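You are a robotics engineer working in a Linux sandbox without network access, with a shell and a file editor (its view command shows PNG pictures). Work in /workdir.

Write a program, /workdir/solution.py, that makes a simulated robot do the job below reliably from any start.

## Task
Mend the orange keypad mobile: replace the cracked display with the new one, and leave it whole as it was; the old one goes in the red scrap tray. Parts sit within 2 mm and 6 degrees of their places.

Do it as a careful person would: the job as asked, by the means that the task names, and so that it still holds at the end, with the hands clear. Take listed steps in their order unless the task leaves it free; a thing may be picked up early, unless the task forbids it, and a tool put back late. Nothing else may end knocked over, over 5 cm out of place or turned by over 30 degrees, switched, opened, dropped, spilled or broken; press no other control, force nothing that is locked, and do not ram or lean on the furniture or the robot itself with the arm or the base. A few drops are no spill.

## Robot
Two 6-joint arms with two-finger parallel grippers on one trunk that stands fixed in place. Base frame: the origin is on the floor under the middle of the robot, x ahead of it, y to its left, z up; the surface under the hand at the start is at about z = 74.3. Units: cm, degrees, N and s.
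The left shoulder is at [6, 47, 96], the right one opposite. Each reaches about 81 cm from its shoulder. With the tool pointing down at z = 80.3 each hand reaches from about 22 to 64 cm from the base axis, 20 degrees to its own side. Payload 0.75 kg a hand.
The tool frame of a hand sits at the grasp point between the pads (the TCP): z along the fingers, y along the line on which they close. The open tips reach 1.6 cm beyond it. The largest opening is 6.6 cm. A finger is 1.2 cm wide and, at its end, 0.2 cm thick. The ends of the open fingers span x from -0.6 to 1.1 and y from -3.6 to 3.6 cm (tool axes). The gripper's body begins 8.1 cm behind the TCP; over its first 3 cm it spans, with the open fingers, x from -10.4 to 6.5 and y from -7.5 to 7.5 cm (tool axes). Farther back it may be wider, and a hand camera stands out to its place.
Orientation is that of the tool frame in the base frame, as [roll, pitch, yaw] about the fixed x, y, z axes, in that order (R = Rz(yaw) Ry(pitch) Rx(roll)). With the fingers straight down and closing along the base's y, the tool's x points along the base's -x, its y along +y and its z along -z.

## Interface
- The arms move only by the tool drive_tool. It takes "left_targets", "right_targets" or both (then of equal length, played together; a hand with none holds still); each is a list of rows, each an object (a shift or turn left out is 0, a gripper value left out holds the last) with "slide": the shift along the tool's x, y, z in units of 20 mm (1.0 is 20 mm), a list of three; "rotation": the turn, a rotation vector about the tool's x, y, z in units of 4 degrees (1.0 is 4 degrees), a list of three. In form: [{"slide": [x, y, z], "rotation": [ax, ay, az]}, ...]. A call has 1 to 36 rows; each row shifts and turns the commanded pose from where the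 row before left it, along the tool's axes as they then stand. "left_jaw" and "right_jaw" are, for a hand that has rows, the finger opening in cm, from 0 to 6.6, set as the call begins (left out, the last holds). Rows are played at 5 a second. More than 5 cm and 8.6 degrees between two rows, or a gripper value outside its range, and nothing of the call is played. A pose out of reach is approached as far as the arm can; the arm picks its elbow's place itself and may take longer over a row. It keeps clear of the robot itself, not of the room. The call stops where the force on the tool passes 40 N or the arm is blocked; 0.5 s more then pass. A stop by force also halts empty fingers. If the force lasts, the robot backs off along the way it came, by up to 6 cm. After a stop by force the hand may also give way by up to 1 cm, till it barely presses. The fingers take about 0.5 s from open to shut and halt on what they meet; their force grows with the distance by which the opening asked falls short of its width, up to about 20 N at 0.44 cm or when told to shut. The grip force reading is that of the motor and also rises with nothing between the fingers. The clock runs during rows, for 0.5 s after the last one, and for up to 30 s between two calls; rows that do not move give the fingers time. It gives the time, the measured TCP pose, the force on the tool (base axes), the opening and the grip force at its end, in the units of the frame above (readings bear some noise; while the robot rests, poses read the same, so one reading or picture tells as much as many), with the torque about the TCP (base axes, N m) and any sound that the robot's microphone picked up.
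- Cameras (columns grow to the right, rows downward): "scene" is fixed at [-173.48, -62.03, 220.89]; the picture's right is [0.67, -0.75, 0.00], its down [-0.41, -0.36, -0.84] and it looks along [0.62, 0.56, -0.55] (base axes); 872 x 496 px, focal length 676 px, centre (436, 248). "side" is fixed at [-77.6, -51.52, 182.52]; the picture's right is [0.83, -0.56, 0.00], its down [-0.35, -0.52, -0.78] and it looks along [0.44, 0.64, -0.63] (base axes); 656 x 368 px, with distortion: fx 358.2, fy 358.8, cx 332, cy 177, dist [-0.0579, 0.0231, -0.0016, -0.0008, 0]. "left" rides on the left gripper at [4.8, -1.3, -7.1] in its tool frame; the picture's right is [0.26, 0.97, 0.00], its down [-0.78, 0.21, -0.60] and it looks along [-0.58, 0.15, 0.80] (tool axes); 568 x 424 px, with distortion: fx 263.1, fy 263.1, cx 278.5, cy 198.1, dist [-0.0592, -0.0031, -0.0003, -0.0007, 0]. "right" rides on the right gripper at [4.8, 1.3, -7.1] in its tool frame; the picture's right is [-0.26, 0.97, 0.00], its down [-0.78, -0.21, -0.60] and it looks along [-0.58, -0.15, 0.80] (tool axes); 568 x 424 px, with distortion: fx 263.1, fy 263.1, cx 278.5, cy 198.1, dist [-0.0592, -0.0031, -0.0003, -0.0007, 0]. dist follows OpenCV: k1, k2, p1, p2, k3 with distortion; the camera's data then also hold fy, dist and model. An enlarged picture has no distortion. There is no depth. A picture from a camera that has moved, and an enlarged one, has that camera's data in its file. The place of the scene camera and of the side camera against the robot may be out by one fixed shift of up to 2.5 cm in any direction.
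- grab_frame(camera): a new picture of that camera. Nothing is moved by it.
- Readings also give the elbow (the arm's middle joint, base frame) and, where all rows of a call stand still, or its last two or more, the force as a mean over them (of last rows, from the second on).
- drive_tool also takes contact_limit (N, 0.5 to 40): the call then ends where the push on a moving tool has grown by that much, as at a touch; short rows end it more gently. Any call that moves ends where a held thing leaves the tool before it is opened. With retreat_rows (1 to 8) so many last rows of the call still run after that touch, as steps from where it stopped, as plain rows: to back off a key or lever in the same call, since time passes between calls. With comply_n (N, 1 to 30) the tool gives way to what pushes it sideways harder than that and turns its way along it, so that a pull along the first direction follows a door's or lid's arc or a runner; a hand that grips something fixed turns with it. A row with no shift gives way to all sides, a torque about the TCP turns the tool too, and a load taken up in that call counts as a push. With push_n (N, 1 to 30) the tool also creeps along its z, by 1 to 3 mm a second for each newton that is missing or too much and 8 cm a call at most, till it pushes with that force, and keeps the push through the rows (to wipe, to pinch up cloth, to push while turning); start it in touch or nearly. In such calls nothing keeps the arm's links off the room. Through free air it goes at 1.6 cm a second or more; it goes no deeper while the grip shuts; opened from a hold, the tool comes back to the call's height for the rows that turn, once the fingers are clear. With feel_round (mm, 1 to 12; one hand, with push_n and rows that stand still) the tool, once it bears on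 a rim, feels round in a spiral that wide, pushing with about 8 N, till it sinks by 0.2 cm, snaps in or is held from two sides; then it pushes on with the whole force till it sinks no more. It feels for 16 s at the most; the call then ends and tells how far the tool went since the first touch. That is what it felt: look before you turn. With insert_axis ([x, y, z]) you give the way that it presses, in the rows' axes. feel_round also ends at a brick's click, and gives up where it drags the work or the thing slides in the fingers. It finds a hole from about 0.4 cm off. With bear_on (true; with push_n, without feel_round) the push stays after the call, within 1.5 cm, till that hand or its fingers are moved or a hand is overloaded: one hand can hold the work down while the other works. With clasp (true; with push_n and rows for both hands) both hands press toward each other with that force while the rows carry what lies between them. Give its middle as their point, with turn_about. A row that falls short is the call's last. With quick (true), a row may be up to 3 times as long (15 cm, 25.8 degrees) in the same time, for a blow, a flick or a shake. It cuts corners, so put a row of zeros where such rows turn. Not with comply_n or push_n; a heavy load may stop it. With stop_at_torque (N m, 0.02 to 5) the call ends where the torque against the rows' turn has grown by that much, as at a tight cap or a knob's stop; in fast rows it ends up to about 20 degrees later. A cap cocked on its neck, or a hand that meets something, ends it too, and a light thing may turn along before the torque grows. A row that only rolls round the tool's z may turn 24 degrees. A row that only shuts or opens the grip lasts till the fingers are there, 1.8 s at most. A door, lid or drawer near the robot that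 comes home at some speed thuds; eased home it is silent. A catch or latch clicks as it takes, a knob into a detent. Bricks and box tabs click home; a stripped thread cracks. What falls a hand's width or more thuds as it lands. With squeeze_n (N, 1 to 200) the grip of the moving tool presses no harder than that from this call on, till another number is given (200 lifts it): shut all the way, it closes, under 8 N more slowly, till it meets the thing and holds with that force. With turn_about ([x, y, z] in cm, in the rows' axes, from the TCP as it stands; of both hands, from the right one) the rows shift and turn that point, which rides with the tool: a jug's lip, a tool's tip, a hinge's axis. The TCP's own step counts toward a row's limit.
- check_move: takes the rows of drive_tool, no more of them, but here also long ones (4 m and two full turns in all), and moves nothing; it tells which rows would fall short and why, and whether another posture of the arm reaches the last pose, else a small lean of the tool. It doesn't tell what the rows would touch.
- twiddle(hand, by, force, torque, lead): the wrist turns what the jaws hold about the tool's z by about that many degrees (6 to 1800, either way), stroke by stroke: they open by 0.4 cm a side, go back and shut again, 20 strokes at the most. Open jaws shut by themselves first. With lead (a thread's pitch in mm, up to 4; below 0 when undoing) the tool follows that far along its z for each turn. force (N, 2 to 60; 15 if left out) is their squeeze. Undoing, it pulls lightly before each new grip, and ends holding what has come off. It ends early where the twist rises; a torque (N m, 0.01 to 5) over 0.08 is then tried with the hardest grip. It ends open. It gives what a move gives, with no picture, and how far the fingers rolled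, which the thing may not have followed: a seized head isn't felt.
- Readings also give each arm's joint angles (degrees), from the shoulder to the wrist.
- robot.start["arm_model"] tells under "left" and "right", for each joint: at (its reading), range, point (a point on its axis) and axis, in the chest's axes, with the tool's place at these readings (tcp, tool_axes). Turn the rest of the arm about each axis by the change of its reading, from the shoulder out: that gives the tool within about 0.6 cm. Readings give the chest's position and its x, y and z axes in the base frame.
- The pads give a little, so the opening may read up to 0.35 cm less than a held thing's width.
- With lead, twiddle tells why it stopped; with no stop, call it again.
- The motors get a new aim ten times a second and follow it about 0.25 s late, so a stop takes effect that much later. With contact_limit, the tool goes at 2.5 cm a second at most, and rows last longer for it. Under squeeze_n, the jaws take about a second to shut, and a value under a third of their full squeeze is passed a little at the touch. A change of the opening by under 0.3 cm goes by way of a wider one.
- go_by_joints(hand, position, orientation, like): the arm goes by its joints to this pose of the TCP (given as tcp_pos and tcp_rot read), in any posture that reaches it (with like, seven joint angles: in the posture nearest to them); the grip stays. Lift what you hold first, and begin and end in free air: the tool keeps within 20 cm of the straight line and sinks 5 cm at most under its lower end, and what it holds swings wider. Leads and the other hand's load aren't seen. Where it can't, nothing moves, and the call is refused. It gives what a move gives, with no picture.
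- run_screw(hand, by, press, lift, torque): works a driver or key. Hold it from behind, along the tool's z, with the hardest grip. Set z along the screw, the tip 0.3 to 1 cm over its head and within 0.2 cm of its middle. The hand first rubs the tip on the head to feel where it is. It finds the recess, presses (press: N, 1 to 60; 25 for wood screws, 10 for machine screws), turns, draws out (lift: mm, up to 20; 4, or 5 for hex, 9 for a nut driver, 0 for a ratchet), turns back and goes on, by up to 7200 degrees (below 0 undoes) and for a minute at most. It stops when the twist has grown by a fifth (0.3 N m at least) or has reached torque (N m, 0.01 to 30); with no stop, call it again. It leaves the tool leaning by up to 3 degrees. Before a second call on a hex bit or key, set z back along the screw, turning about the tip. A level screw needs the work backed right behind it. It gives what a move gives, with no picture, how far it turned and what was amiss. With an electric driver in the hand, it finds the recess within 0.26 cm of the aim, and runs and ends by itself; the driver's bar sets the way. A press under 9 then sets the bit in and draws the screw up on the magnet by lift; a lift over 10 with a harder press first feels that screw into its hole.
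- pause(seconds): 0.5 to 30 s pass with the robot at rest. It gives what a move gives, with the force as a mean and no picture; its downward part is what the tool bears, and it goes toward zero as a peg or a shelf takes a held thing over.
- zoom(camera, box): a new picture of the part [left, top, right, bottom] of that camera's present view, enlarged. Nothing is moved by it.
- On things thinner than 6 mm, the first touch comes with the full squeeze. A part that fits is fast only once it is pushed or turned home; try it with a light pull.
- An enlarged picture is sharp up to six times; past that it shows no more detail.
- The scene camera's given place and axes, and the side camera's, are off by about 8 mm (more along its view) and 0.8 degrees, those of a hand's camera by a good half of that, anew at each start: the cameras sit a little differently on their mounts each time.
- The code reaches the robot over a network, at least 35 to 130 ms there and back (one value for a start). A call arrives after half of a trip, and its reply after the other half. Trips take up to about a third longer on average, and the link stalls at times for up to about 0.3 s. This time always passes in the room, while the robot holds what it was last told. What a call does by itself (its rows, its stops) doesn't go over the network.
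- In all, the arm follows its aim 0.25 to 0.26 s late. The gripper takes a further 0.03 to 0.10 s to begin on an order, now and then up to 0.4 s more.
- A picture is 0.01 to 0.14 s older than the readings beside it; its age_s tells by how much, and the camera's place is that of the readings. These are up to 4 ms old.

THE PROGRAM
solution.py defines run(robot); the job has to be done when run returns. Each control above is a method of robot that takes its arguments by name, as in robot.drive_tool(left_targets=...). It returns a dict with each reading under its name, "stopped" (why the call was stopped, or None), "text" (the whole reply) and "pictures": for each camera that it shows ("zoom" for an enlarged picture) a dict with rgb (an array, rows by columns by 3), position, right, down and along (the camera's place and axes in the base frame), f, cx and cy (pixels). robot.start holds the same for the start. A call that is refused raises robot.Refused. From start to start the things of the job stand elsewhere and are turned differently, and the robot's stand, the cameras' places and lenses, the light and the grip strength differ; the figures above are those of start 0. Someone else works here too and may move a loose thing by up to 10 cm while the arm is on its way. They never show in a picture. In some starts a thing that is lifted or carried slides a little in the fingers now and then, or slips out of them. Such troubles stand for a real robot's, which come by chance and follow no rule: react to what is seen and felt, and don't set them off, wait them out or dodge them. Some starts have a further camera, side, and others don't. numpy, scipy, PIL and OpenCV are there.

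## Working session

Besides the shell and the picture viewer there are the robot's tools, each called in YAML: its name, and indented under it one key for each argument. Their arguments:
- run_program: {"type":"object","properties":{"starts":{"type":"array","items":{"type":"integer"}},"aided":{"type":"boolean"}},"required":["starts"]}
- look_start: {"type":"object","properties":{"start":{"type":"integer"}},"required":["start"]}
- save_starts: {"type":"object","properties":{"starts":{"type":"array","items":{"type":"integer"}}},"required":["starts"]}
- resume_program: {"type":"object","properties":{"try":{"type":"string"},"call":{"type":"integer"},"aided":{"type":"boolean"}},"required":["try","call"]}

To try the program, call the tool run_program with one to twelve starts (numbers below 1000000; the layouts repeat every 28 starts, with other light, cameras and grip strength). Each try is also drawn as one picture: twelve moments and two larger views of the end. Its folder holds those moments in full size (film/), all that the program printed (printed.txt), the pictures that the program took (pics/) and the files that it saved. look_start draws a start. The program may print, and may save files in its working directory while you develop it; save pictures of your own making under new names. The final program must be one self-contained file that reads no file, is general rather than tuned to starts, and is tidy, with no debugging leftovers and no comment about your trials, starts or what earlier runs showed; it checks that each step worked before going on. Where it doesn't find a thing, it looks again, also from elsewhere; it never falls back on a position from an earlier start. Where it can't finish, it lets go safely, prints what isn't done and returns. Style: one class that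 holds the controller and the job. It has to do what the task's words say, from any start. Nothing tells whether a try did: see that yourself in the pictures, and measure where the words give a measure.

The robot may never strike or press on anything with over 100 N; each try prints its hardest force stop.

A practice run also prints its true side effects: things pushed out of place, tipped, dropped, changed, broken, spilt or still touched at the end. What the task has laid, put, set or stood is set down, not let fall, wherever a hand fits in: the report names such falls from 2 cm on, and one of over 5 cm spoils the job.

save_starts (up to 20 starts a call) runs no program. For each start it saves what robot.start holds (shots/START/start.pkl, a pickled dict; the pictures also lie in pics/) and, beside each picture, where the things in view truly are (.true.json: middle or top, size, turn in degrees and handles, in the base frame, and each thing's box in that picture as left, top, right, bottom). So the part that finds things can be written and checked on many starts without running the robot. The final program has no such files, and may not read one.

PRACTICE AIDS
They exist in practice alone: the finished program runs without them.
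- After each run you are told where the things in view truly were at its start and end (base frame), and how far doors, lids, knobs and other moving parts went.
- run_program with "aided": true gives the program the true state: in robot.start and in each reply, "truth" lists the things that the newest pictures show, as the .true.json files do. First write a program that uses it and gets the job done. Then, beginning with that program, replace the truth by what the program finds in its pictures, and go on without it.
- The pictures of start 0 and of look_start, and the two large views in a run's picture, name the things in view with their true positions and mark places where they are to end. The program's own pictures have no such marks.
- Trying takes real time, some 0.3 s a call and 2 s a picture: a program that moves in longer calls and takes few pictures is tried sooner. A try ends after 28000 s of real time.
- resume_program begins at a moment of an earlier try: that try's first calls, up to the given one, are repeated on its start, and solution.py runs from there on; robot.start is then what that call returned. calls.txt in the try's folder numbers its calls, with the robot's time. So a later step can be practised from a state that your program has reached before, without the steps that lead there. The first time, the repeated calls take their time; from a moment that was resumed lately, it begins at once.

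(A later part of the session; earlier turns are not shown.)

```bash
cd /workdir && sed -n 1,400p src/2_class.py
```

```text
# ---------------------------------------------------------------- the controller and the job

TABLE = 74.3
LEANS = (15, 20, 10, 25, 30, 0, -15, -25)
STEEP_LEANS = LEANS + tuple(sign * lean for lean in range(38, 160, 10) for sign in (1, -1))
CLEARANCE = 0.75
FINGER_ROOM = 1.2
OPEN = 6.6
STEPS, FAILURES = 120, 14


class Mender:
    """Moves the arms, keeps track of where the things are, and does the repair.

    A step that fails raises RuntimeError; mend() then backs off and tries again from what it sees.
    """

    def __init__(self, robot):
        self.robot = robot
        self.arms = [self.make_arm(side, 4 + 9 * i) for i, side in enumerate(('left', 'right'))]
        self.active = None
        # What the pictures teach: the jig's x, y, z and yaw in the base frame, then for each arm the errors of its
        # six joint readings and a shift.
        self.estimate = np.r_[0, 0, TABLE - MAT, -90, np.zeros(18)]
        self.covariance = np.diag(np.r_[3, 3, 0.6, 6, np.tile([0.4, 0.6, 0.8, 2, 2, 3, 0.2, 0.2, 0.2], 2)] ** 2)
        # A part's place is one of: seat, mat (set down there), loose, hand, tray, lost.
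        # It is unchecked while it is not sure that it lies right in its seat, and each check is more lenient than the
        # one before. failed lists the grips that missed it.
        self.parts = {name: Record(**vars(k), name=name, T=k.seat, place='lost' if name in ('new', 'tray') else 'seat',
                                   unchecked=False, checks=0, failed=[]) for name, k in KINDS.items()}
        self.clicks = KINDS['cover'].clicks
        self.mat_seen = np.zeros(MAP.shape[:2], np.uint8)
        self.ribs, self.clutter = np.full((2, *MAP.shape[:2]), np.nan, np.float32)
        self.off_mat = np.zeros(MAP.shape[:2], np.uint8)
        self.read(robot.start)
        for arm in self.arms:
            arm.aim, arm.hold = arm.reading, arm.q
            arm.lens = lens_of(robot.start['pictures'][arm.side])
            arm.mount = inv(arm.reading @ TIP) @ arm.lens.given

    def make_arm(self, side, slot):
        model = self.robot.start['arm_model'][side]
        chain = np.array([model['point'][i] for i in (1, 3, 5)] + [model['tcp']])
        arm = Record(side=side, slot=slot, shoulder=chain[0] + self.robot.start['chest position'],
                     links=norm(np.diff(chain, axis=0), axis=1), held=None, gripped=0.0, way=0.0, gain=(1, 1, 1),
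                     leads=np.array([-FRICTION, FRICTION]))
        q = inverse(arm, pose(np.array(model['tool_axes']).T, np.add(model['tcp'], arm.shoulder - chain[0])))
        joints = [0, 1, 3, 4, 5, 6]
        zero = (q - np.array(model['at'])[joints]) * [0, 1, 1, 0, 1, 0]
        arm.lowest, arm.highest = np.array(model['range'])[joints].T + zero
        # The arm is kept off the stretched elbow and the stretched wrist.
        arm.lowest[[2, 4]] = 9, 15
        return arm

    # ---------------------------------------------------------------- readings

    def read(self, reply):
        self.listen(reply)
        for arm in self.arms:
            rotation = Rotation.from_euler('xyz', reply[arm.side + '_tcp_rot'], degrees=True).as_matrix()
            arm.reading = pose(rotation, reply[arm.side + '_tcp_pos'])
            arm.q, arm.opening = inverse(arm, arm.reading), reply[arm.side + '_grip_width']
            arm.angles = list(reply[arm.side + '_joint angles'])
            if arm.held:
                arm.held.T = self.tip(arm) @ arm.grasp

    def listen(self, reply):
        """Counts the catches of frame and cover that hold: they snap as they take and pop as they let go."""
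        for line in reply['text'].splitlines():
            if line.startswith('heard:'):
                self.clicks = max(0, self.clicks + line.count('snap') - line.count('pop'))

    def jig(self, estimate=None):
        x = self.estimate if estimate is None else estimate
        return shift(*x[:3]) @ turn(z=x[3])

    def tip(self, arm, estimate=None, q=None):
        x = self.estimate if estimate is None else estimate
        errors = x[arm.slot:arm.slot + 9]
        return inv(self.jig(x)) @ shift(*errors[6:]) @ forward(arm, (arm.q if q is None else q) + errors[:6]) @ TIP

    def joints(self, arm, tips):
        errors = self.estimate[arm.slot:arm.slot + 9]
        return inverse(arm, shift(*-errors[6:]) @ self.jig() @ tips @ inv(TIP)) - errors[:6]

    def view(self, arm):
        """The jig's frame as the hand's camera sees it."""
        return inv(self.tip(arm) @ arm.mount)

    # ---------------------------------------------------------------- moving

    def play(self, arm, commands, opening=None):
        """Plays a list of joint commands, and notices a stop or the loss of what the hand holds."""
        rows = []
        for q in commands:
            start, goal = arm.aim, forward(arm, q)
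            step = gap(start, goal)
            count = int(max(norm(step[:3]) / 4.5, norm(step[3:]) / 8)) + 1
            for i in range(count):
                aim = between(start, goal, (i + 1) / count)
                step, arm.aim = untwist(inv(arm.aim) @ aim), aim
                arm.way += norm(step[:3]) + norm(step[3:]) / 3
                rows.append({'slide': (step[:3] / 2).tolist(), 'rotation': (step[3:] / 4).tolist()})
        jaw = {} if opening is None else {arm.side + '_jaw': float(min(opening, OPEN))}
        for i in range(0, len(rows), 36):
            reply = self.robot.drive_tool(**{arm.side + '_targets': rows[i:i + 36]}, **jaw)
            self.read(reply)
            if reply['stopped'] or 'now the measured' in reply['text']:
                arm.aim = arm.reading
                self.take_aim(arm)
            if arm.held and (arm.opening < arm.gripped - min(0.5, arm.gripped / 2) or 'left the tool' in reply['text']):
                part, arm.held = arm.held, None
                self.lose(part, 'slipped out of the fingers')
            if reply['stopped']:
                raise RuntimeError(f'the {arm.side} arm was stopped')

    def take_aim(self, arm):
        """Commands the pose where the arm is, so that it is known from where the next rows go on."""
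        arm.hold = self.command(arm, arm.q)
        aim = forward(arm, arm.hold)
        with suppress(self.robot.Refused):
            self.read(self.robot.go_by_joints(
                hand=arm.side, position=aim[:3, 3].tolist(), like=arm.angles,
                orientation=Rotation.from_matrix(aim[:3, :3]).as_euler('xyz', degrees=True).tolist()))
            arm.aim = aim

    @staticmethod
    def command(arm, q, step=0.0):
        """What the joints must be told to end a step at q: each is led by as much as its friction holds it back."""
        back, forth = arm.leads
        return q + sag(q) + (forth + back) / 2 + (forth - back) / 2 * np.clip(step / 0.08, -1, 1)

    def glide(self, arm, goals, step=1.5, opening=None):
        """Moves the fingertips on straight lines, by so many cm a row."""
        tips = [self.tip(arm)]
        for goal in goals:
            start = tips[-1]
            way = gap(start, goal)
            count = int(max(norm(way[:3]) / step, norm(way[3:]) / 7)) + 1
            tips += [between(start, goal, (i + 1) / count) for i in range(count)]
        path = np.vstack([arm.q, self.joints(arm, np.array(tips[1:]))])
        beyond = np.maximum(np.maximum(arm.lowest + 1 - path, path - arm.highest + 1), 0)
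        if (beyond > beyond[0]).any() or np.abs(np.diff(path, axis=0)).max() > 45:
            raise RuntimeError(f'a move is out of the {arm.side} arm\'s reach')
        commands = [self.command(arm, q, q - before) for before, q in zip(path, path[1:])]
        if len(commands) > 1:
            commands.insert(0, commands[0] - path[1] + path[0])
        self.play(arm, commands, opening)
        arm.hold = self.command(arm, arm.q)

    def nudge(self, arm, step):
        """Turns some joints by a small step, while the others keep the command that holds them."""
        self.play(arm, [np.where(step == 0, arm.hold, self.command(arm, arm.q + step, step))])
        arm.hold = np.where(step == 0, arm.hold, self.command(arm, arm.q))

    @staticmethod
    def learn(arm, step, miss, rate):
        """Corrects the leads by how far a slow step in free air fell short."""
        for row, sense in enumerate((-1, 1)):
            lead = arm.leads[row] + rate * np.clip(miss, -0.4, 0.4) * (step * sense > 0.08)
            arm.leads[row] = np.clip(lead, sense * FRICTION - 0.5, sense * FRICTION + 0.5)

    def line_up(self, arm, goal, tolerance):
        """Turns the wrist, which steps finest, till lowering the shoulder alone will lead the fingertips to the goal."""
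        point, joints, before = arm.grasp if arm.held else np.eye(4), [1, 3, 4, 5], np.inf

        def miss(q):
            return gap(self.tip(arm, q=q) @ point, goal @ point)[[0, 1, 2, 5]]

        for _ in range(6):
            J = np.stack([(miss(arm.q) - miss(arm.q + 0.1 * np.eye(6)[j])) / 0.1 for j in joints], 1)
            step = np.zeros(6)
            step[joints] = np.linalg.solve(J, miss(arm.q))
            left = miss(arm.q + step * np.eye(6)[1])
            aside = norm(left[:2])
            if aside < tolerance and abs(left[3]) < 6 * tolerance or aside > max(0.3, 0.8 * before):
                return
            step[1], before = 0, aside
            step = np.where(np.abs(step) < 0.08, 0, np.clip(step, -2, 2))
            target = arm.q + step
            self.nudge(arm, step)
            self.learn(arm, step, target - arm.q, 0.35)

    def swing(self, arm, height, strain, patience):
        """Moves the fingertips to a height with the shoulder alone, which leads them aside least.

        Each time that they stay behind, the shoulder is strained by so many degrees more. Returns what is left to go.
        """
        shoulder, stalls, sense = np.eye(6)[1], 0, np.sign(height - self.tip(arm)[2, 3])
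        while stalls < patience and sense * (height - self.tip(arm)[2, 3]) > 0.1:
            before = self.tip(arm)[2, 3]
            step = min(abs(height - before), 0.45) / (before - self.tip(arm, q=arm.q + shoulder)[2, 3])
            step, start = -sense * (step + strain * stalls) * shoulder, arm.q
            self.nudge(arm, step)
            if not stalls and abs(arm.q[1] - start[1]) > abs(step[1]):
                self.learn(arm, step, start + step - arm.q, 0.6)
            stalls += sense * (self.tip(arm)[2, 3] - before) < 0.06
        return sense * (height - self.tip(arm)[2, 3])

    def lower(self, arm, height):
        """Lowers the fingertips to a height or till they meet something. Returns how far over it they have stayed."""
        if self.tip(arm)[2, 3] > height:
            self.swing(arm, height, 0.15, 3)
        return self.tip(arm)[2, 3] - height

    def lift(self, arm, by):
        """Draws a part straight up, pulling as hard as its catches need. Returns whether it came."""
        return self.swing(arm, self.tip(arm)[2, 3] + by, 0.35, 8) < 0.2

    def settle(self, arm, goal, tolerance=0.08, opening=None):
        """Comes down on a pose from just above it. Returns how far over it the fingertips have stayed."""
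        hover, start = shift(z=0.5) @ goal, arm.q
        self.glide(arm, [hover], 0.5, opening)
        target = self.joints(arm, hover)
        if target[1] > start[1] + 0.3:
            self.learn(arm, target - start, target - arm.q, 0.15)
        self.line_up(arm, goal, tolerance)
        return self.lower(arm, goal[2, 3])

    def relax(self, arm, opening=None, rows=3):
        """Holds still with no joint straining, so that the fingers can open or shut without pushing."""
        self.play(arm, [arm.hold] * rows, opening)

    def bear_down(self, arm, degrees):
        """Presses straight down from a touch, by about 10 N for each degree."""
        command = self.command(arm, arm.q, np.eye(6)[1]) + [0, degrees, 0.3 * degrees, 0, 0, 0]
        self.play(arm, [np.minimum(command, arm.highest - 0.2)] * 2)
        arm.hold = self.command(arm, arm.q)

    def rise(self, arm, by, step=0.5):
        self.glide(arm, [shift(z=by) @ self.tip(arm)], step)

    def travel(self, arm, goal, opening=OPEN):
        """Takes the empty hand to a pose, high over everything and with the other hand out of the way."""
        if self.active not in (None, arm):
            self.retire(self.active)
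        self.active = arm
        start = self.tip(arm)
        swing = self.joints(arm, goal) - arm.q
        way, stops = gap(start, goal), []
        if norm(way[:2]) > 2.5 or norm(way[3:]) > 12:
            height = 4.5 if abs(swing[5]) < 60 else 7.0
            ends = [shift(z=max(height - T[2, 3], 0)) @ T for T in (start, goal)]
            count = int(abs(swing[5]) / 60) + 1
            stops = [ends[0]]
            for share in np.arange(1, count) / count:
                halfway = self.tip(arm, q=arm.q + swing * share)
                stops.append(pose(halfway[:3, :3], between(*ends, share)[:3, 3]))
            stops.append(ends[1])
        self.glide(arm, stops + [goal], 2.5, opening)

    def retire(self, arm):
        """Takes a hand up and to its own side."""
        start = self.tip(arm)
        side = np.sign(arm.shoulder[1])
        rest = inv(self.jig()) @ shift(30, 35 * side, 96) @ hand_pose(180 + 45 * side, 0)
        up = shift(z=max(8 - start[2, 3], 0)) @ start
        swing = self.joints(arm, rest) - arm.q
        halfway = self.tip(arm, q=arm.q + swing / 2)
        self.glide(arm, [up, pose(halfway[:3, :3], (up + rest)[:3, 3] / 2), rest], 3.5)
        self.active = None

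    # ---------------------------------------------------------------- looking

    def photograph(self, arm, box=None):
        if box is None:
            reply, camera = self.robot.grab_frame(camera=arm.side), arm.side
        else:
            reply, camera = self.robot.zoom(camera=arm.side, box=[int(v) for v in box]), 'zoom'
        self.listen(reply)
        pic = picture(reply['pictures'][camera], arm.gain, self.scene(self.view(arm)))
        pic.hidden, arm.gain = finger_mask(pic, arm.mount, arm.opening), pic.gain
        return pic

    def close_up(self, arm, part, margin=0.3, also=()):
        pad = (margin, margin, 0)
        points = np.vstack([apply(part.T, box_corners(part.shape.low - pad, part.shape.high + pad)), *also])
        uv, size = project(arm.lens, apply(self.view(arm), points)), arm.lens.size
        lo, hi = np.clip(uv.min(0) - 14, 0, size), np.clip(uv.max(0) + 14, 0, size)
        half = np.clip(max((hi - lo) / size), 0.25, 1) * size / 2
        middle = np.clip((lo + hi) / 2, half, size - half)
        return self.photograph(arm, np.r_[middle - half, middle + half])

    def known(self, but=None):
        return [part for part in self.parts.values() if part.place != 'lost' and part is not but]

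    def scene(self, view, but=None):
        return [(JIG, view)] + [(as_lit(part.shape, part.T), view @ part.T) for part in self.known(but)]

    def fit_jig(self, pic, guess, span, with_parts):
        """The jig as a picture shows it, by its own edges and, if so asked, by those of the parts in their seats."""
        moving = [0] + [i + 1 for i, part in enumerate(self.known()) if part.place != 'hand']
        traced = [0] + [i + 1 for i, part in enumerate(self.known()) if part.place == 'seat' and with_parts]
        scene, best = self.scene(guess), None
        if span < 1:
            # The rows of keys look alike, so a poor fit is tried again one row further on and one back.
            trials = ([(guess, 0)] if span < 0.5 else []) + [(guess @ shift(x), span) for x in (0, 0.96, -0.96)]
            turns, sigma, enough = (0,), (0.4, 0.4, 0.4, 1.5, 1.5, 1.5), 0.8
        else:
            trials = [(guess @ shift(z=z), span) for z in (0, -0.7, 0.7, -1.4, 1.4)]
            turns, sigma, enough = (-6, -3, 0, 3, 6), (1, 1, 1, 4, 4, 3), 0.85
        for start, reach in trials:
            if reach:
                start = search(pic, moved(scene, moving, start @ inv(guess)), traced, start, reach, turns)
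            fit = refine(pic, moved(scene, moving, start @ inv(guess)), moving, start, sigma, (6, 4, 3, 2), traced)
            fit.sure = fit.count >= 120 and fit.share > 0.72
            if best is None or fit.count > best.count and (fit.sure or norm(gap(guess, start)[:2]) < 2 * span):
                best = fit
            if best.share > enough:
                break
        return best

    def fix(self, arm, pic, span=None, guess=None):
        """Measures where the camera is against the jig and the parts in the phone, and corrects the estimate."""
        way, arm.way, drifting = min(arm.way, 40), 0.0, np.arange(arm.slot + 3, arm.slot + 9)
        self.covariance[drifting, drifting] += np.repeat([0.03, 0.012], 3) ** 2 * (way + 0.3) * (1 + way / 15)
        guess = self.view(arm) if guess is None else guess
        fit = self.fit_jig(pic, guess, span or 0.25 + way / 80, with_parts=True)
        # An enlarged picture, for which no span is given, shows too little of the jig to go by that alone.
        if fit.share < 0.8 and span:
            alone = self.fit_jig(pic, guess, span, with_parts=False)
            fit = alone if alone.share > fit.share + 0.1 and alone.count >= 50 else fit
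        if fit.count < 35 or fit.share < (0.5 if span else 0.6) + 8 / fit.count:
            return False

        def error(x):
            return untwist(inv(self.tip(arm, x) @ arm.mount @ fit.T))

        x, noise = self.estimate, fit.covariance + np.diag(np.repeat([0.008, 0.04], 3) ** 2)
        for _ in range(2):
            residual = error(x)
            H = np.stack([(error(x + 1e-3 * d) - residual) * 1e3 for d in np.eye(len(x))], 1)
            surprise, weight = -residual - H @ (self.estimate - x), inv(H @ self.covariance @ H.T + noise)
            gain = self.covariance @ H.T @ weight
            x = self.estimate + gain @ surprise
        # A fit to few edges may have caught the wrong ones, so it must agree with what is known.
        if surprise @ weight @ surprise > 30 and not fit.sure:
            return False
        self.estimate, self.covariance = x, self.covariance - gain @ H @ self.covariance
        if arm.held:
            arm.held.T = self.tip(arm) @ arm.grasp
        return True

    def measure(self, arm, pic, part, starts, sigma, span=0.0, turns=(0,), axes=np.eye(4)):
        """The best fit of a part to the picture from the starting poses given; later ones only if needed.

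        sigma, span and turns refer to the axes, which are given in the part's frame.
        """
        view, best = self.view(arm), None
        others = self.scene(view, but=part)
        k = len(others)

        def scene(T):
            return others + [(as_lit(part.shape, start), T @ inv(axes))]

        for start in starts:
            T = view @ start @ axes
            if span:
                T = search(pic, scene(T), [k], T, span, turns)
            fit = refine(pic, scene(T), [k], T, sigma, (8, 5, 3, 2))
            fit.pose = inv(view) @ fit.T @ inv(axes)
            fit.colours, fit.explained = agreement(pic, scene(fit.T), k)
            fit.score = fit.share * min(1, fit.count / 20) + 0.5 * fit.colours
            fit.sure = fit.share > 0.68 and fit.count >= max(40, 0.1 * len(part.shape.points))
            fit.good = fit.share > 0.45 and fit.count >= 10 and fit.colours > 0.12 or fit.share > 0.8 and fit.count >= 60
            if best is None or fit.score > best.score + 0.02:
                best = fit
            if best.good and best.share > 0.8:
                break
        return best

    def ground(self, part):
        """A map of the heights of what a part can lie on."""
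        under = [other for other in self.known(part) if other.place != 'hand' and other.name not in ABOVE[part.name]]
        return height_map([(JIG, np.eye(4))] + [(other.shape, other.T) for other in under])

    def rested(self, arm, part, T, heights):
        """The pose T, moved along the camera's line of sight till the part rests on the things under it."""
        ray = apply(T, part.middle) - (self.tip(arm) @ arm.mount)[:3, 3]
        hull = part.hull * (0.88, 0.88, 1)
        rises = np.arange(MAT, heights.max() + 0.1, 0.1) - apply(T, hull)[:, 2].min()
        poses = np.array([shift(*ray / ray[2] * rise) @ T for rise in rises])
        return poses[np.argmax(self.depth(heights, poses, hull) < 0.06)]

    @staticmethod
    def tipped(part, vector):
        return shift(*part.middle) @ turn(*vector) @ shift(*-part.middle)

    def leaning(self, arm, part, level, heights):
        """Poses near a level one in which a part leans on something, with support on both sides of its middle."""
        found = []
        for downhill in np.array([(0, 1, 0), (0, -1, 0), (1, 0, 0), (-1, 0, 0)]):
            for angle in (12, 22, 33, 44, 56, 70):
                tilt = self.tipped(part, np.cross((0, 0, angle), downhill))
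                beyond, options = (apply(tilt, part.hull) - part.middle) @ downhill > 0, []
                for offset in (0, 0.7, -0.7):
                    T = self.rested(arm, part, level @ shift(*downhill * offset) @ tilt, heights)
                    play = -min(self.depth(heights, T, part.hull[side] * 0.9) for side in (beyond, ~beyond))
```

```bash
cd /workdir && sed -n 400,830p src/2_class.py
```

```text
                    play = -min(self.depth(heights, T, part.hull[side] * 0.9) for side in (beyond, ~beyond))
                    options.append((play + 0.3 * abs(offset), T))
                found.append(min(options, key=lambda option: option[0]))
        return [T for play, T in sorted(found, key=lambda option: option[0])[:6] if play < 0.6]

    def laid_flat(self, arm, part, guess, heights):
        """The pose in which a part lies flat where the guess shows it."""
        level = shift(*apply(guess, part.middle)) @ turn(z=heading(guess)) @ shift(*-part.middle)
        return levelled(guess, MAT) if part.name == 'tray' else self.rested(arm, part, level, heights)

    def measure_loose(self, arm, pic, part, guess, span):
        """Fits a part that lies flat on what is under it, or else leans; one that has tumbled, as the guess has it."""
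        if part.name in SMALL and slope(guess) > TUMBLED:
            return self.measure_tumbled(arm, pic, part, [guess], span)
        turns, heights = (0, -4, 4, -8, 8), self.ground(part)
        level = self.laid_flat(arm, part, guess, heights)
        flat = self.measure(arm, pic, part, [level], (0.5, 0.5, 0.08, 0.8, 0.8, 5), span, turns)
        if flat.good and flat.share > 0.8 or part.name == 'tray':
            return flat
        middles = [shift(z=0.4 * (level[2, 3] < MAT + 0.1)) @ level]
        if guess[2, 3] > 0 and abs(guess[2, 3] - level[2, 3]) > 0.4:
            middles.append(shift(z=0.3) @ guess)
        x, y = np.minimum(np.degrees(np.arctan(0.5 / part.shape.high[1::-1])), 25)
        slopes = [(x, 0), (-x, 0), (0, y), (0, -y)]
        slopes += [(a / 2, b / 2) for a, b in slopes if abs(a + b) > 20]
        starts = [guess] + [middle @ turn(a, b) for middle in middles for a, b in slopes]
        starts += self.leaning(arm, part, level, heights)
        return self.likelier(part, flat, self.measure(arm, pic, part, starts, (0.5, 0.5, 0.6, 8, 8, 6), span, turns))

    def measure_tumbled(self, arm, pic, part, starts, span):
        level_axes = pose(starts[0][:3, :3].T, part.middle)
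        return self.measure(arm, pic, part, starts, (0.5, 0.5, 0.15, 7, 7, 8), span, axes=level_axes)

    def tumbles(self, arm, pic, part, guess):
        """The best fits of a small part that lies near the guess on a side or upside down."""
        heights, fits = self.ground(part), []
        level = self.laid_flat(arm, part, guess, heights)
        for vector in [(90, 0), (180, 0)] + [(0, 90)] * (part.symmetry > 90):
            for angle in range(0, 180, 15):
                start = self.rested(arm, part, level @ turn(z=angle) @ self.tipped(part, vector), heights)
                fits.append(self.measure_tumbled(arm, pic, part, [start], part.shape.high[:2].max() / 2 + 0.5))
        return self.ranked(fits)[:2]

    @staticmethod
    def ranked(fits):
        """Sorts fits to one picture by their merit, which counts the edges found and all the colour explained."""
        most = max(1, *(fit.explained for fit in fits))
        for fit in fits:
            fit.merit = fit.share * min(1, fit.count / 20) + fit.explained / most
        return sorted(fits, key=lambda fit: -fit.merit)

    def all_fits(self, arm, pic, part, guess):
        """Fits of a part that lies somewhere near the guess, turned any way."""
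        step = 90 if 0.7 < part.shape.high[1] / part.shape.high[0] < 1.4 else 180
        fits = [self.measure_loose(arm, pic, part, guess @ turn(z=angle), 1.2) for angle in range(0, part.symmetry, step)]
        best = max(fits, key=lambda fit: (fit.good, fit.score))
        return self.ranked([best] + self.tumbles(arm, pic, part, guess)) if self.doubtful(part, best) else [best]

    @staticmethod
    def doubtful(part, fit):
        """Whether this is a small part that may have tumbled."""
        return part.name in SMALL and not (fit.sure and fit.share > 0.9 and slope(fit.pose) < 10)

    def study(self, part):
        """Looks at a small part from all round, and takes the pose that fits all the views best."""
        looks, poses = [], [part.T]
        for direction in range(0, 360, 90):
            arm = self.look_at(apply(part.T, part.middle), 18, directions=direction + np.array([0, -30, 30]),
                               leans=(0, -10, 10))
            if arm:
                self.overview(arm)
                pic = self.close_up(arm, part, 2)
                looks.append((copy(arm), pic))
                guess = self.laid_flat(arm, part, part.T, self.ground(part))
                poses += [fit.pose for fit in self.all_fits(arm, pic, part, guess)[:2]]
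        candidates = []
        for T, vector in product(poses, ((0, 0, 0), (180, 0, 0), (0, 180, 0), (0, 0, 180))):
            twin = T @ self.tipped(part, vector)
            if all(apart(part.shape, twin, other) > 0.4 for other in candidates):
                candidates.append(twin)
        table = [[self.measure_tumbled(arm, pic, part, [T], 0.5) for T in candidates] for arm, pic in looks]
        for fits in table:
            self.ranked(fits)
        if looks:
            best = max(zip(*table), key=lambda fits: sum(fit.merit for fit in fits))
            self.adopt(part, max(best, key=lambda fit: fit.score).pose)

    @staticmethod
    def adopt(part, T):
        """Notes a part's pose; of those that look alike, the one that is turned least from the last."""
        twins = [T @ turn(z=angle) for angle in range(0, 360, part.symmetry)]
        part.T = min(twins, key=lambda twin: norm(gap(part.T, twin)[3:]))

    @staticmethod
    def likelier(part, plain, odd):
        """Of two fits the plain one, unless the odd one is clearly better and clearly different."""
        alike = plain.good and apart(part.shape, plain.pose, odd.pose) < 0.3
        return odd if odd.score > plain.score + 0.08 and not alike else plain

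    def measure_held(self, arm, pic=None):
        """Finds how the part sits in the fingers, in which it may have swung or slid."""
        part, tip = arm.held, self.tip(arm)
        pic = pic or self.close_up(arm, part)
        starts = [tip @ turn(y=angle) @ arm.grasp for angle in (0, 2.5, -2.5, 5, -5, 10, -10)]
        sigma = (0.15, 0.05, 0.1, 1, 3, 1) if part.grip.turn == 0 else (0.05, 0.15, 0.1, 3, 1, 1)
        fit = self.measure(arm, pic, part, starts, sigma)
        if fit.share < 0.7:
            wider = self.measure(arm, pic, part, starts, sigma, span=0.5)
            fit = wider if wider.score > fit.score + 0.05 else fit
        if fit.good:
            arm.grasp, part.T = inv(tip) @ fit.pose, fit.pose

    def look_closely(self, arm, part):
        """An enlarged picture of a part's seat, with the arm's estimate corrected by it."""
        pic = self.close_up(arm, part, 0.5, self.landmarks(part))
        if not self.fix(arm, pic) and not self.fix(arm, self.photograph(arm), 1.2):
            raise RuntimeError('the phone does not look as it should')
        return pic

    def inspect(self, arm, part):
        """Looks at a part in the phone, notes whether it sits in its seat or lies askew, and returns its pose."""
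        pic = self.look_closely(arm, part)
        seat = shift(z=PROUD * (self.clicks < part.clicks)) @ part.seat
        fit = self.measure(arm, pic, part, [seat, part.T], (0.2, 0.2, 0.12, 2, 2, 3))
        if fit.share < 0.7:
            fit = self.likelier(part, fit, self.measure_loose(arm, pic, part, part.T, 0.6))
        if not fit.good:
            self.lose(part, 'is not to be seen in the phone')
        miss = self.misfit(part, fit.pose @ inv(seat) @ part.seat)
        seated = miss.side < 0.22 and miss.height < (0.22 if part.clicks else 0.32) or 0 < part.clicks <= self.clicks
        part.T, part.place = (seat, 'seat') if seated else (fit.pose, 'loose')
        return fit.pose

    def side_look(self, part, seen):
        """A part's pose from a slanting view, which shows its height best once it has been seen from above."""
        opening = 1 if part.long else OPEN
        arm = self.look_at(part.seat[:3, 3], 14, directions=(90, 270), leans=(-5, -15, 5), opening=opening)
        if arm is None:
            return part.seat
        pic = self.look_closely(arm, part)
        starts = [levelled(seen, part.seat[2, 3] + z) for z in (0, part.rim)]
        fit = self.measure(arm, pic, part, starts, (0.2, 0.02, 0.3, 3, 3, 0.3))
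        return fit.pose if fit.good else seen

    def check_seat(self, part, tolerance):
        """Makes sure that a part lies in its seat, and no higher than this over it."""
        arm = self.look_at(part.seat[:3, 3], 13)
        seen = self.inspect(arm, part) if arm else part.seat
        if part.place == 'seat':
            part.place = 'loose'
            seen = self.side_look(part, seen)
            part.T, part.place = (part.seat, 'seat') if self.misfit(part, seen).top < tolerance else (seen, 'loose')
        part.unchecked = False

    def lose(self, part, why):
        """Ends the step. Where the thing was counts as taken until the mat is seen to be bare there."""
        self.clutter[height_map([(part.shape, part.T)]) > MAT] = 1
        part.place = 'lost'
        raise RuntimeError(f'the {part.title} {why}')

    def overview(self, arm):
        """A whole picture, used to correct the arm's estimate and the map of the mat."""
        pic = self.photograph(arm)
        self.fix(arm, pic, 0.8)
        self.map_mat(arm, pic)
        return pic

    def map_mat(self, arm, pic):
        """Notes how far the mat goes and which of its cells are bare."""
        view = self.view(arm)
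        X = apply(view, MAP + (0, 0, MAT))
        uv = project(pic, X)
        seen = in_view(pic, uv) & (X[..., 2] > 0.6 * norm(X, axis=-1)) & (unit(X) @ view[:3, 2] < -0.55)
        rgb = sample(cv2.GaussianBlur(pic.rgb, (0, 0), 0.7), uv)
        blue, brightness = bluish(rgb), rgb.sum(-1)
        groove = brightness < 0.84 * cv2.morphologyEx(brightness, cv2.MORPH_CLOSE, np.ones((5, 5)))
        covered = np.zeros(seen.shape, np.uint8)
        _, _, member, solid = cast(self.scene(view), X[seen])
        covered[seen] = (member > 0) | (solid > 0)
        self.mat_seen |= cv2.erode(np.uint8(seen & blue), np.ones((3, 3)))
        seen &= (grown(covered, 0.6) == 0) & (cv2.erode(np.uint8(seen), np.ones((5, 5))) > 0)
        layers = [(self.clutter, ~blue)]
        if self.tip(arm)[2, 3] > 7:
            layers.append((self.ribs, grown(np.uint8(seen & groove & blue), 0.25)))
        for layer, now in layers:
            layer[seen] = np.where(np.isnan(layer), now, (layer + now) / 2)[seen]
        self.clutter[(covered > 0) & (self.heights(surroundings=False) > MAT)] = 0
        _, labels, stats, _ = cv2.connectedComponentsWithStats(self.mat_seen)
        large = np.flatnonzero(stats[1:, cv2.CC_STAT_AREA] * CELL ** 2 > 60) + 1
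        if len(large):
            self.off_mat[:] = 1
            cv2.fillConvexPoly(self.off_mat, cv2.convexHull(cv2.findNonZero(np.uint8(np.isin(labels, large)))), 0)

    def look_at(self, target, distance, arms=None, directions=range(0, 360, 45), leans=(15, 30, 0, -15), opening=OPEN):
        """Puts a hand's camera at this distance from a point, looking down on it between the fingers."""
        options, heights = [], self.heights()
        for arm in arms or self.arms:
            for direction in directions:
                for lean in leans:
                    hand = hand_pose(direction, lean)
                    line = -hand[:3, :3] @ arm.mount[:3, 3]
                    tip = shift(*(target - unit(line) * (distance - norm(line)))) @ hand
                    cost = (self.strain(arm, tip[None])[0] + np.degrees(np.arccos(-unit(line)[2])) / 8
                            + abs(self.joints(arm, tip)[5] - arm.q[5]) / 150 + (direction % 180 > 0)
                            + (arm is not self.active) + abs(lean - leans[0]) / 6)
                    if np.isfinite(cost) and (self.depth(heights, tip, HAND_BODY) < -1 and tip[2, 3] > 3):
                        options.append((cost, arm, tip))
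        if not options:
            return None
        _, arm, tip = min(options, key=lambda option: option[0])
        self.travel(arm, tip, opening)
        return arm

    def spot(self, arm, pic, part):
        """Looks for a lost thing in a whole picture and then in enlarged ones. Returns the best fit, if any is good."""
        view, ground = self.view(arm), self.heights(surroundings=False)
        reach = norm(part.shape.high[:2])
        highest, lowest = grown(ground, reach), -grown(-ground, reach)
        if part.name != 'tray':
            highest = np.maximum(highest, MAT + 0.6)
        nearness = np.clip(1 - cv2.distanceTransform(self.off_mat, cv2.DIST_L2, 3) * CELL / 10, 0, 1)
        distance = norm(MAP[..., :2] - part.T[:2, 3], axis=-1)
        nearness *= 0.7 + 0.3 * np.exp(-(distance / 6) ** 2) - 0.35 * (distance > 13) * (part.name in SMALL)
        levels = [(z, nearness * (lowest < z + 0.7) * (highest > z - 0.35))
                  for z in np.arange(MAT, highest.max() + 0.3, 0.6)]
        before, best = part.T, None
        for guess in sightings(pic, view, self.scene(view), part, levels[:1] if part.name == 'tray' else levels):
            part.T = guess
            fit = self.all_fits(arm, self.close_up(arm, part, 1.5), part, guess)[0]
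            if fit.good and (best is None or fit.score > best.score):
                best = fit
            if best and best.sure:
                break
        part.T = before
        if best:
            self.adopt(part, best.pose)
        return best

    def find(self, part):
        """Looks for a lost thing where it last was, and then all over the mat."""
        last = np.r_[part.T[:2, 3], MAT]
        places = sorted(self.survey_places(), key=lambda place: norm(place - last))
        for target, distance in [(last, 20), (last, 28)] + [(place, d) for d in (26, 20) for place in places]:
            arm = self.look_at(target, distance)
            fit = arm and self.spot(arm, self.overview(arm), part)
            if fit and not fit.sure:
                arm = self.look_at(part.T[:3, 3], 22 if part.name == 'tray' else 17)
                fit = arm and self.spot(arm, self.overview(arm), part)
            if fit:
                if self.doubtful(part, fit):
                    self.study(part)
                part.place = 'loose'
                return
        raise RuntimeError(f'the {part.title} is nowhere to be seen')

    @staticmethod
    def survey_places():
        return [np.array([x, y, MAT]) for x, y in ((18, 4), (18, -11), (4, -13), (-8, -13), (-8, 6))]

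    def find_phone(self):
        """Finds the mat in the first pictures and the phone on it, and sets both hands' cameras by the phone."""
        table = np.stack(np.meshgrid(np.arange(15, 75.0), np.arange(-50, 50.0), [TABLE]), -1)[:, :, 0]
        votes = np.zeros(table.shape[:2])
        for shot in self.robot.start['pictures'].values():
            pic = picture(shot)
            X = apply(inv(pic.given), table)
            uv = project(pic, X)
            votes += in_view(pic, uv) * (X[..., 2] > 0.5 * norm(X, axis=-1)) * bluish(sample(pic.rgb, uv))
        self.estimate[:2] = table[votes > 0, :2].mean(0) if votes.any() else table.mean((0, 1))[:2]
        for arm in self.arms:
            self.take_aim(arm)
            self.retire(arm)
        for arm in self.arms:
            for target in [(0, 0, MAT), (0, -8, MAT), (-10, 0, MAT), (10, 0, MAT), (0, 8, MAT), (0, -16, MAT)]:
                if self.look_at(np.array(target), 28, [arm]) and self.calibrate(arm) and self.first_fix(arm):
                    break
            else:
                raise RuntimeError(f'the {arm.side} camera does not find the phone')
            if self.look_at(np.zeros(3), 18, [arm]):
                self.fix(arm, self.photograph(arm), 1.2)

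    def calibrate(self, arm):
        """Measures where the camera sits against the fingertips, from their outline at two openings."""
        shots = []
        corners = project(arm.lens, apply(inv(arm.mount), finger_edges(OPEN)[0]))
        box = np.r_[np.maximum(corners.min(0) - 30, 0), np.minimum(corners.max(0) + 30, arm.lens.size)]
        for opening in (2.5, OPEN):
            self.relax(arm, opening)
            shots.append((self.photograph(arm, box), arm.opening))
        mount, share = fit_mount(arm.mount, shots)
        if share > 0.5:
            arm.mount = mount
        return share > 0.5

    def first_fix(self, arm):
        """Finds the closed phone in a picture while the camera's place may still be far out."""
        pic, view, cover = self.photograph(arm), self.view(arm), self.parts['cover']
        bare_mat = [(shape([block('mat', (-90, 90), (-90, 90), (MAT - 1, MAT))], 90), view)]
        for found in sightings(pic, view, bare_mat, cover, [(cover.seat[2, 3], True)]):
            sight = unit((view @ found)[:3, 3])
            for farther, angle in ((d, angle) for d in (0, -1.3, 1.3, -2.6, 2.6, -4, 4) for angle in (0, 180)):
                fit = self.fit_phone(pic, shift(*sight * farther) @ view @ found @ turn(z=angle) @ inv(cover.seat))
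                if fit.share > 0.8 and fit.count > 200:
                    if arm is self.arms[0]:
                        jig = self.jig() @ inv(view) @ fit.T
                        self.estimate[[0, 1, 3]] = *jig[:2, 3], heading(jig)
                    return self.fix(arm, pic, 0.3, fit.T)
        return False

    @staticmethod
    def fit_phone(pic, view):
        """Fits the jig with the closed phone, leaving out the cover's stripes, which are easily taken for each other."""
        scene = [(JIG, view), (shape(COVER_BODY), view @ KINDS['cover'].seat)]
        start = search(pic, scene, [0, 1], view, 1.2, (-6, -3, 0, 3, 6))
        return refine(pic, moved(scene, [0, 1], start @ inv(view)), [0, 1], start, (1, 1, 1.5, 6, 6, 3), (10, 6, 4, 3, 2))

    def survey(self):
        """Maps the mat and finds the tray and the new display."""
        for target in self.survey_places():
            arm = self.look_at(target, 27)
            if arm:
                pic = self.overview(arm)
                for part in (self.parts['tray'], self.parts['new']):
                    fit = part.place == 'lost' and self.spot(arm, pic, part)
                    if fit and fit.sure:
                        part.place = 'loose'

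    # ---------------------------------------------------------------- planning

    def heights(self, but=None, extra=(), surroundings=True):
        """A map of the heights of all known things. What is off the mat and away from them rises at 45 degrees."""
        heights = height_map([(JIG, np.eye(4))] + [(part.shape, part.T) for part in self.known(but)] + list(extra))
        if not surroundings:
            return heights
        things = height_map([(part.shape, part.T) for part in self.known()]) > MAT
        unknown = self.off_mat & ~grown(np.uint8(things), 2.5)
        return np.maximum(heights, MAT + np.minimum(cv2.distanceTransform(unknown, cv2.DIST_L2, 3) * CELL, 12))

    def roughness(self):
        """For each map cell, how likely it is that a rib or a foreign thing lies there."""
        return np.nan_to_num(np.fmax(self.ribs, self.clutter), nan=0.5)

    @staticmethod
    def depth(heights, poses, points):
        """How deep the points, at each of the poses, dip into the height map; below 0 they are clear by that much."""
        points = apply(poses, points)
        return (heights[cells(points)] - points[..., 2]).max(-1)

    def strain(self, arm, tips):
        """For each fingertip pose, a cost that grows toward the end of the arm's reach and is infinite beyond."""
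        cost = 0
        for rise in (0, 3.5):
            q = self.joints(arm, shift(z=rise) @ tips)
            room = np.minimum(q - arm.lowest, arm.highest - q).min(-1)
            stretch = np.maximum(33 - q[..., 2], 0) * 0.12
            cost = np.maximum(cost, np.where(room < 3.8, np.inf, np.maximum(8 - room, 0) * 0.3 + stretch))
        return cost

    def grips(self, part, in_phone, leans=LEANS):
        """The ways of holding a part: arm, fingertip pose in the part's frame, width and a cost.

        The tilt is that in which the part is set down.
        """
        for x, y, angle, width, fits_phone in part.grips:
            for direction, lean in ((angle + side, lean) for side in (0, 180) for lean in leans):
                if in_phone and not (fits_phone and lean >= 10) or part.long and abs(lean) > 70:
                    continue
                z = part.low + 0.5 * abs(np.sin(np.radians(lean))) if part.long or abs(lean) < 45 else part.low
                middle = np.array([x, y, z])
                cost = abs(lean - 15) / 12 + np.hypot(x - part.grips[0][0], y) * 0.6 + 2 * (not fits_phone)
                hand = hand_pose(direction, lean)
                for arm, (degrees, extra) in product(self.arms, self.tilts(part, angle, lean)):
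                    tilt = hand_pose(direction, lean - degrees) @ inv(hand)
                    tilt[2, 3] = -apply(tilt, part.hull)[:, 2].min()
                    yield Record(arm=arm, T=shift(*middle) @ hand, middle=middle, width=width, turn=angle, tilt=tilt,
                                 room=FINGER_ROOM, cost=cost + extra)

    @staticmethod
    def tilts(part, angle, lean):
        """How far from flat a part can be set down from a grip, each with a cost.

        Where the hand would lean too far to lay it flat, it is set on an edge, from which it tips flat or, if it was
        upside down, onto a side. As a last resort, one that has tumbled is moved as it lies to where there is more room.
        """
        balance = np.degrees(np.arctan(2 * part.shape.high[int(angle > 0)] / part.shape.high[2]))
        lying = 90 * round(slope(part.T) / 90)
        most = (180 - balance if lying == 180 else balance) - 14
        degrees = np.clip(lean - np.clip(lean, -46, 35), -most, most)
        yield degrees, abs(degrees) / 15
        if part.name in SMALL and lying and abs(lean) > 45:
            yield np.copysign(lying, lean), 25

    def cost(self, grip, poses, heights, in_phone):
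        """What it costs to hold a part like this at each of its poses, for reach and for room round the hand."""
        tips = poses @ grip.T
        body = self.depth(heights, tips, HAND_BODY)
        cost = self.strain(grip.arm, tips) + np.where(body > -0.7, np.inf, np.maximum(body + 2.5, 0))
        if not in_phone:
            fingers = finger_points(min(grip.width + grip.room, OPEN))
            dip = self.depth(heights, tips, fingers)
            cost += np.where(dip > 0.6, np.inf, 12 * np.maximum(dip, 0))
            ends = apply(tips, fingers[:12])
            over_clutter = self.roughness()[cells(ends)] * (ends[..., 2] < MAT + 0.9)
            cost += 3 * over_clutter.mean(-1)
        return cost

    def takes(self, part, in_phone):
        """The grips with which a part can be taken from where it is, cheapest first; tight ones if there is no other."""
        seated, steep = part.place == 'seat', slope(part.T) > 20
        if steep and in_phone:
            return []
        for margin, room, extra in ((0.35, FINGER_ROOM, 0), (0, 0.6, 5)):
            heights = grown(self.heights(part), margin)
            grips = [grip for grip in self.grips(part, in_phone or seated, STEEP_LEANS if steep else LEANS)
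                     if slope(part.T @ grip.T) > 120]
            for grip in grips:
                # Fingers that open wider than the phone would get past a display and take hold of the shell.
                grip.room = 0.7 if part.name in ('old', 'new') and self.on_jig(part) else room
                # Round a part that leans, the lower finger has no room to stand off.
                rise = (part.T @ grip.T)[2, 1]
                grip.T = shift(z=0.25 * abs(rise)) @ grip.T @ shift(y=0.5 * grip.room * rise)
                grip.cost += self.cost(grip, part.T[None], heights, seated)[0] + 0.7 * (grip.arm is not self.active)
                grip.cost += extra + 6 * abs(rise) + sum(self.resemblance(grip, other) for other in part.failed)
            grips = sorted((grip for grip in grips if np.isfinite(grip.cost)), key=lambda grip: grip.cost)
            if grips:
                break
        return grips

    @staticmethod
    def resemblance(grip, failed):
        """The cost of a grip for being like one that failed, in the fingers' places and in the arm's pose."""
```

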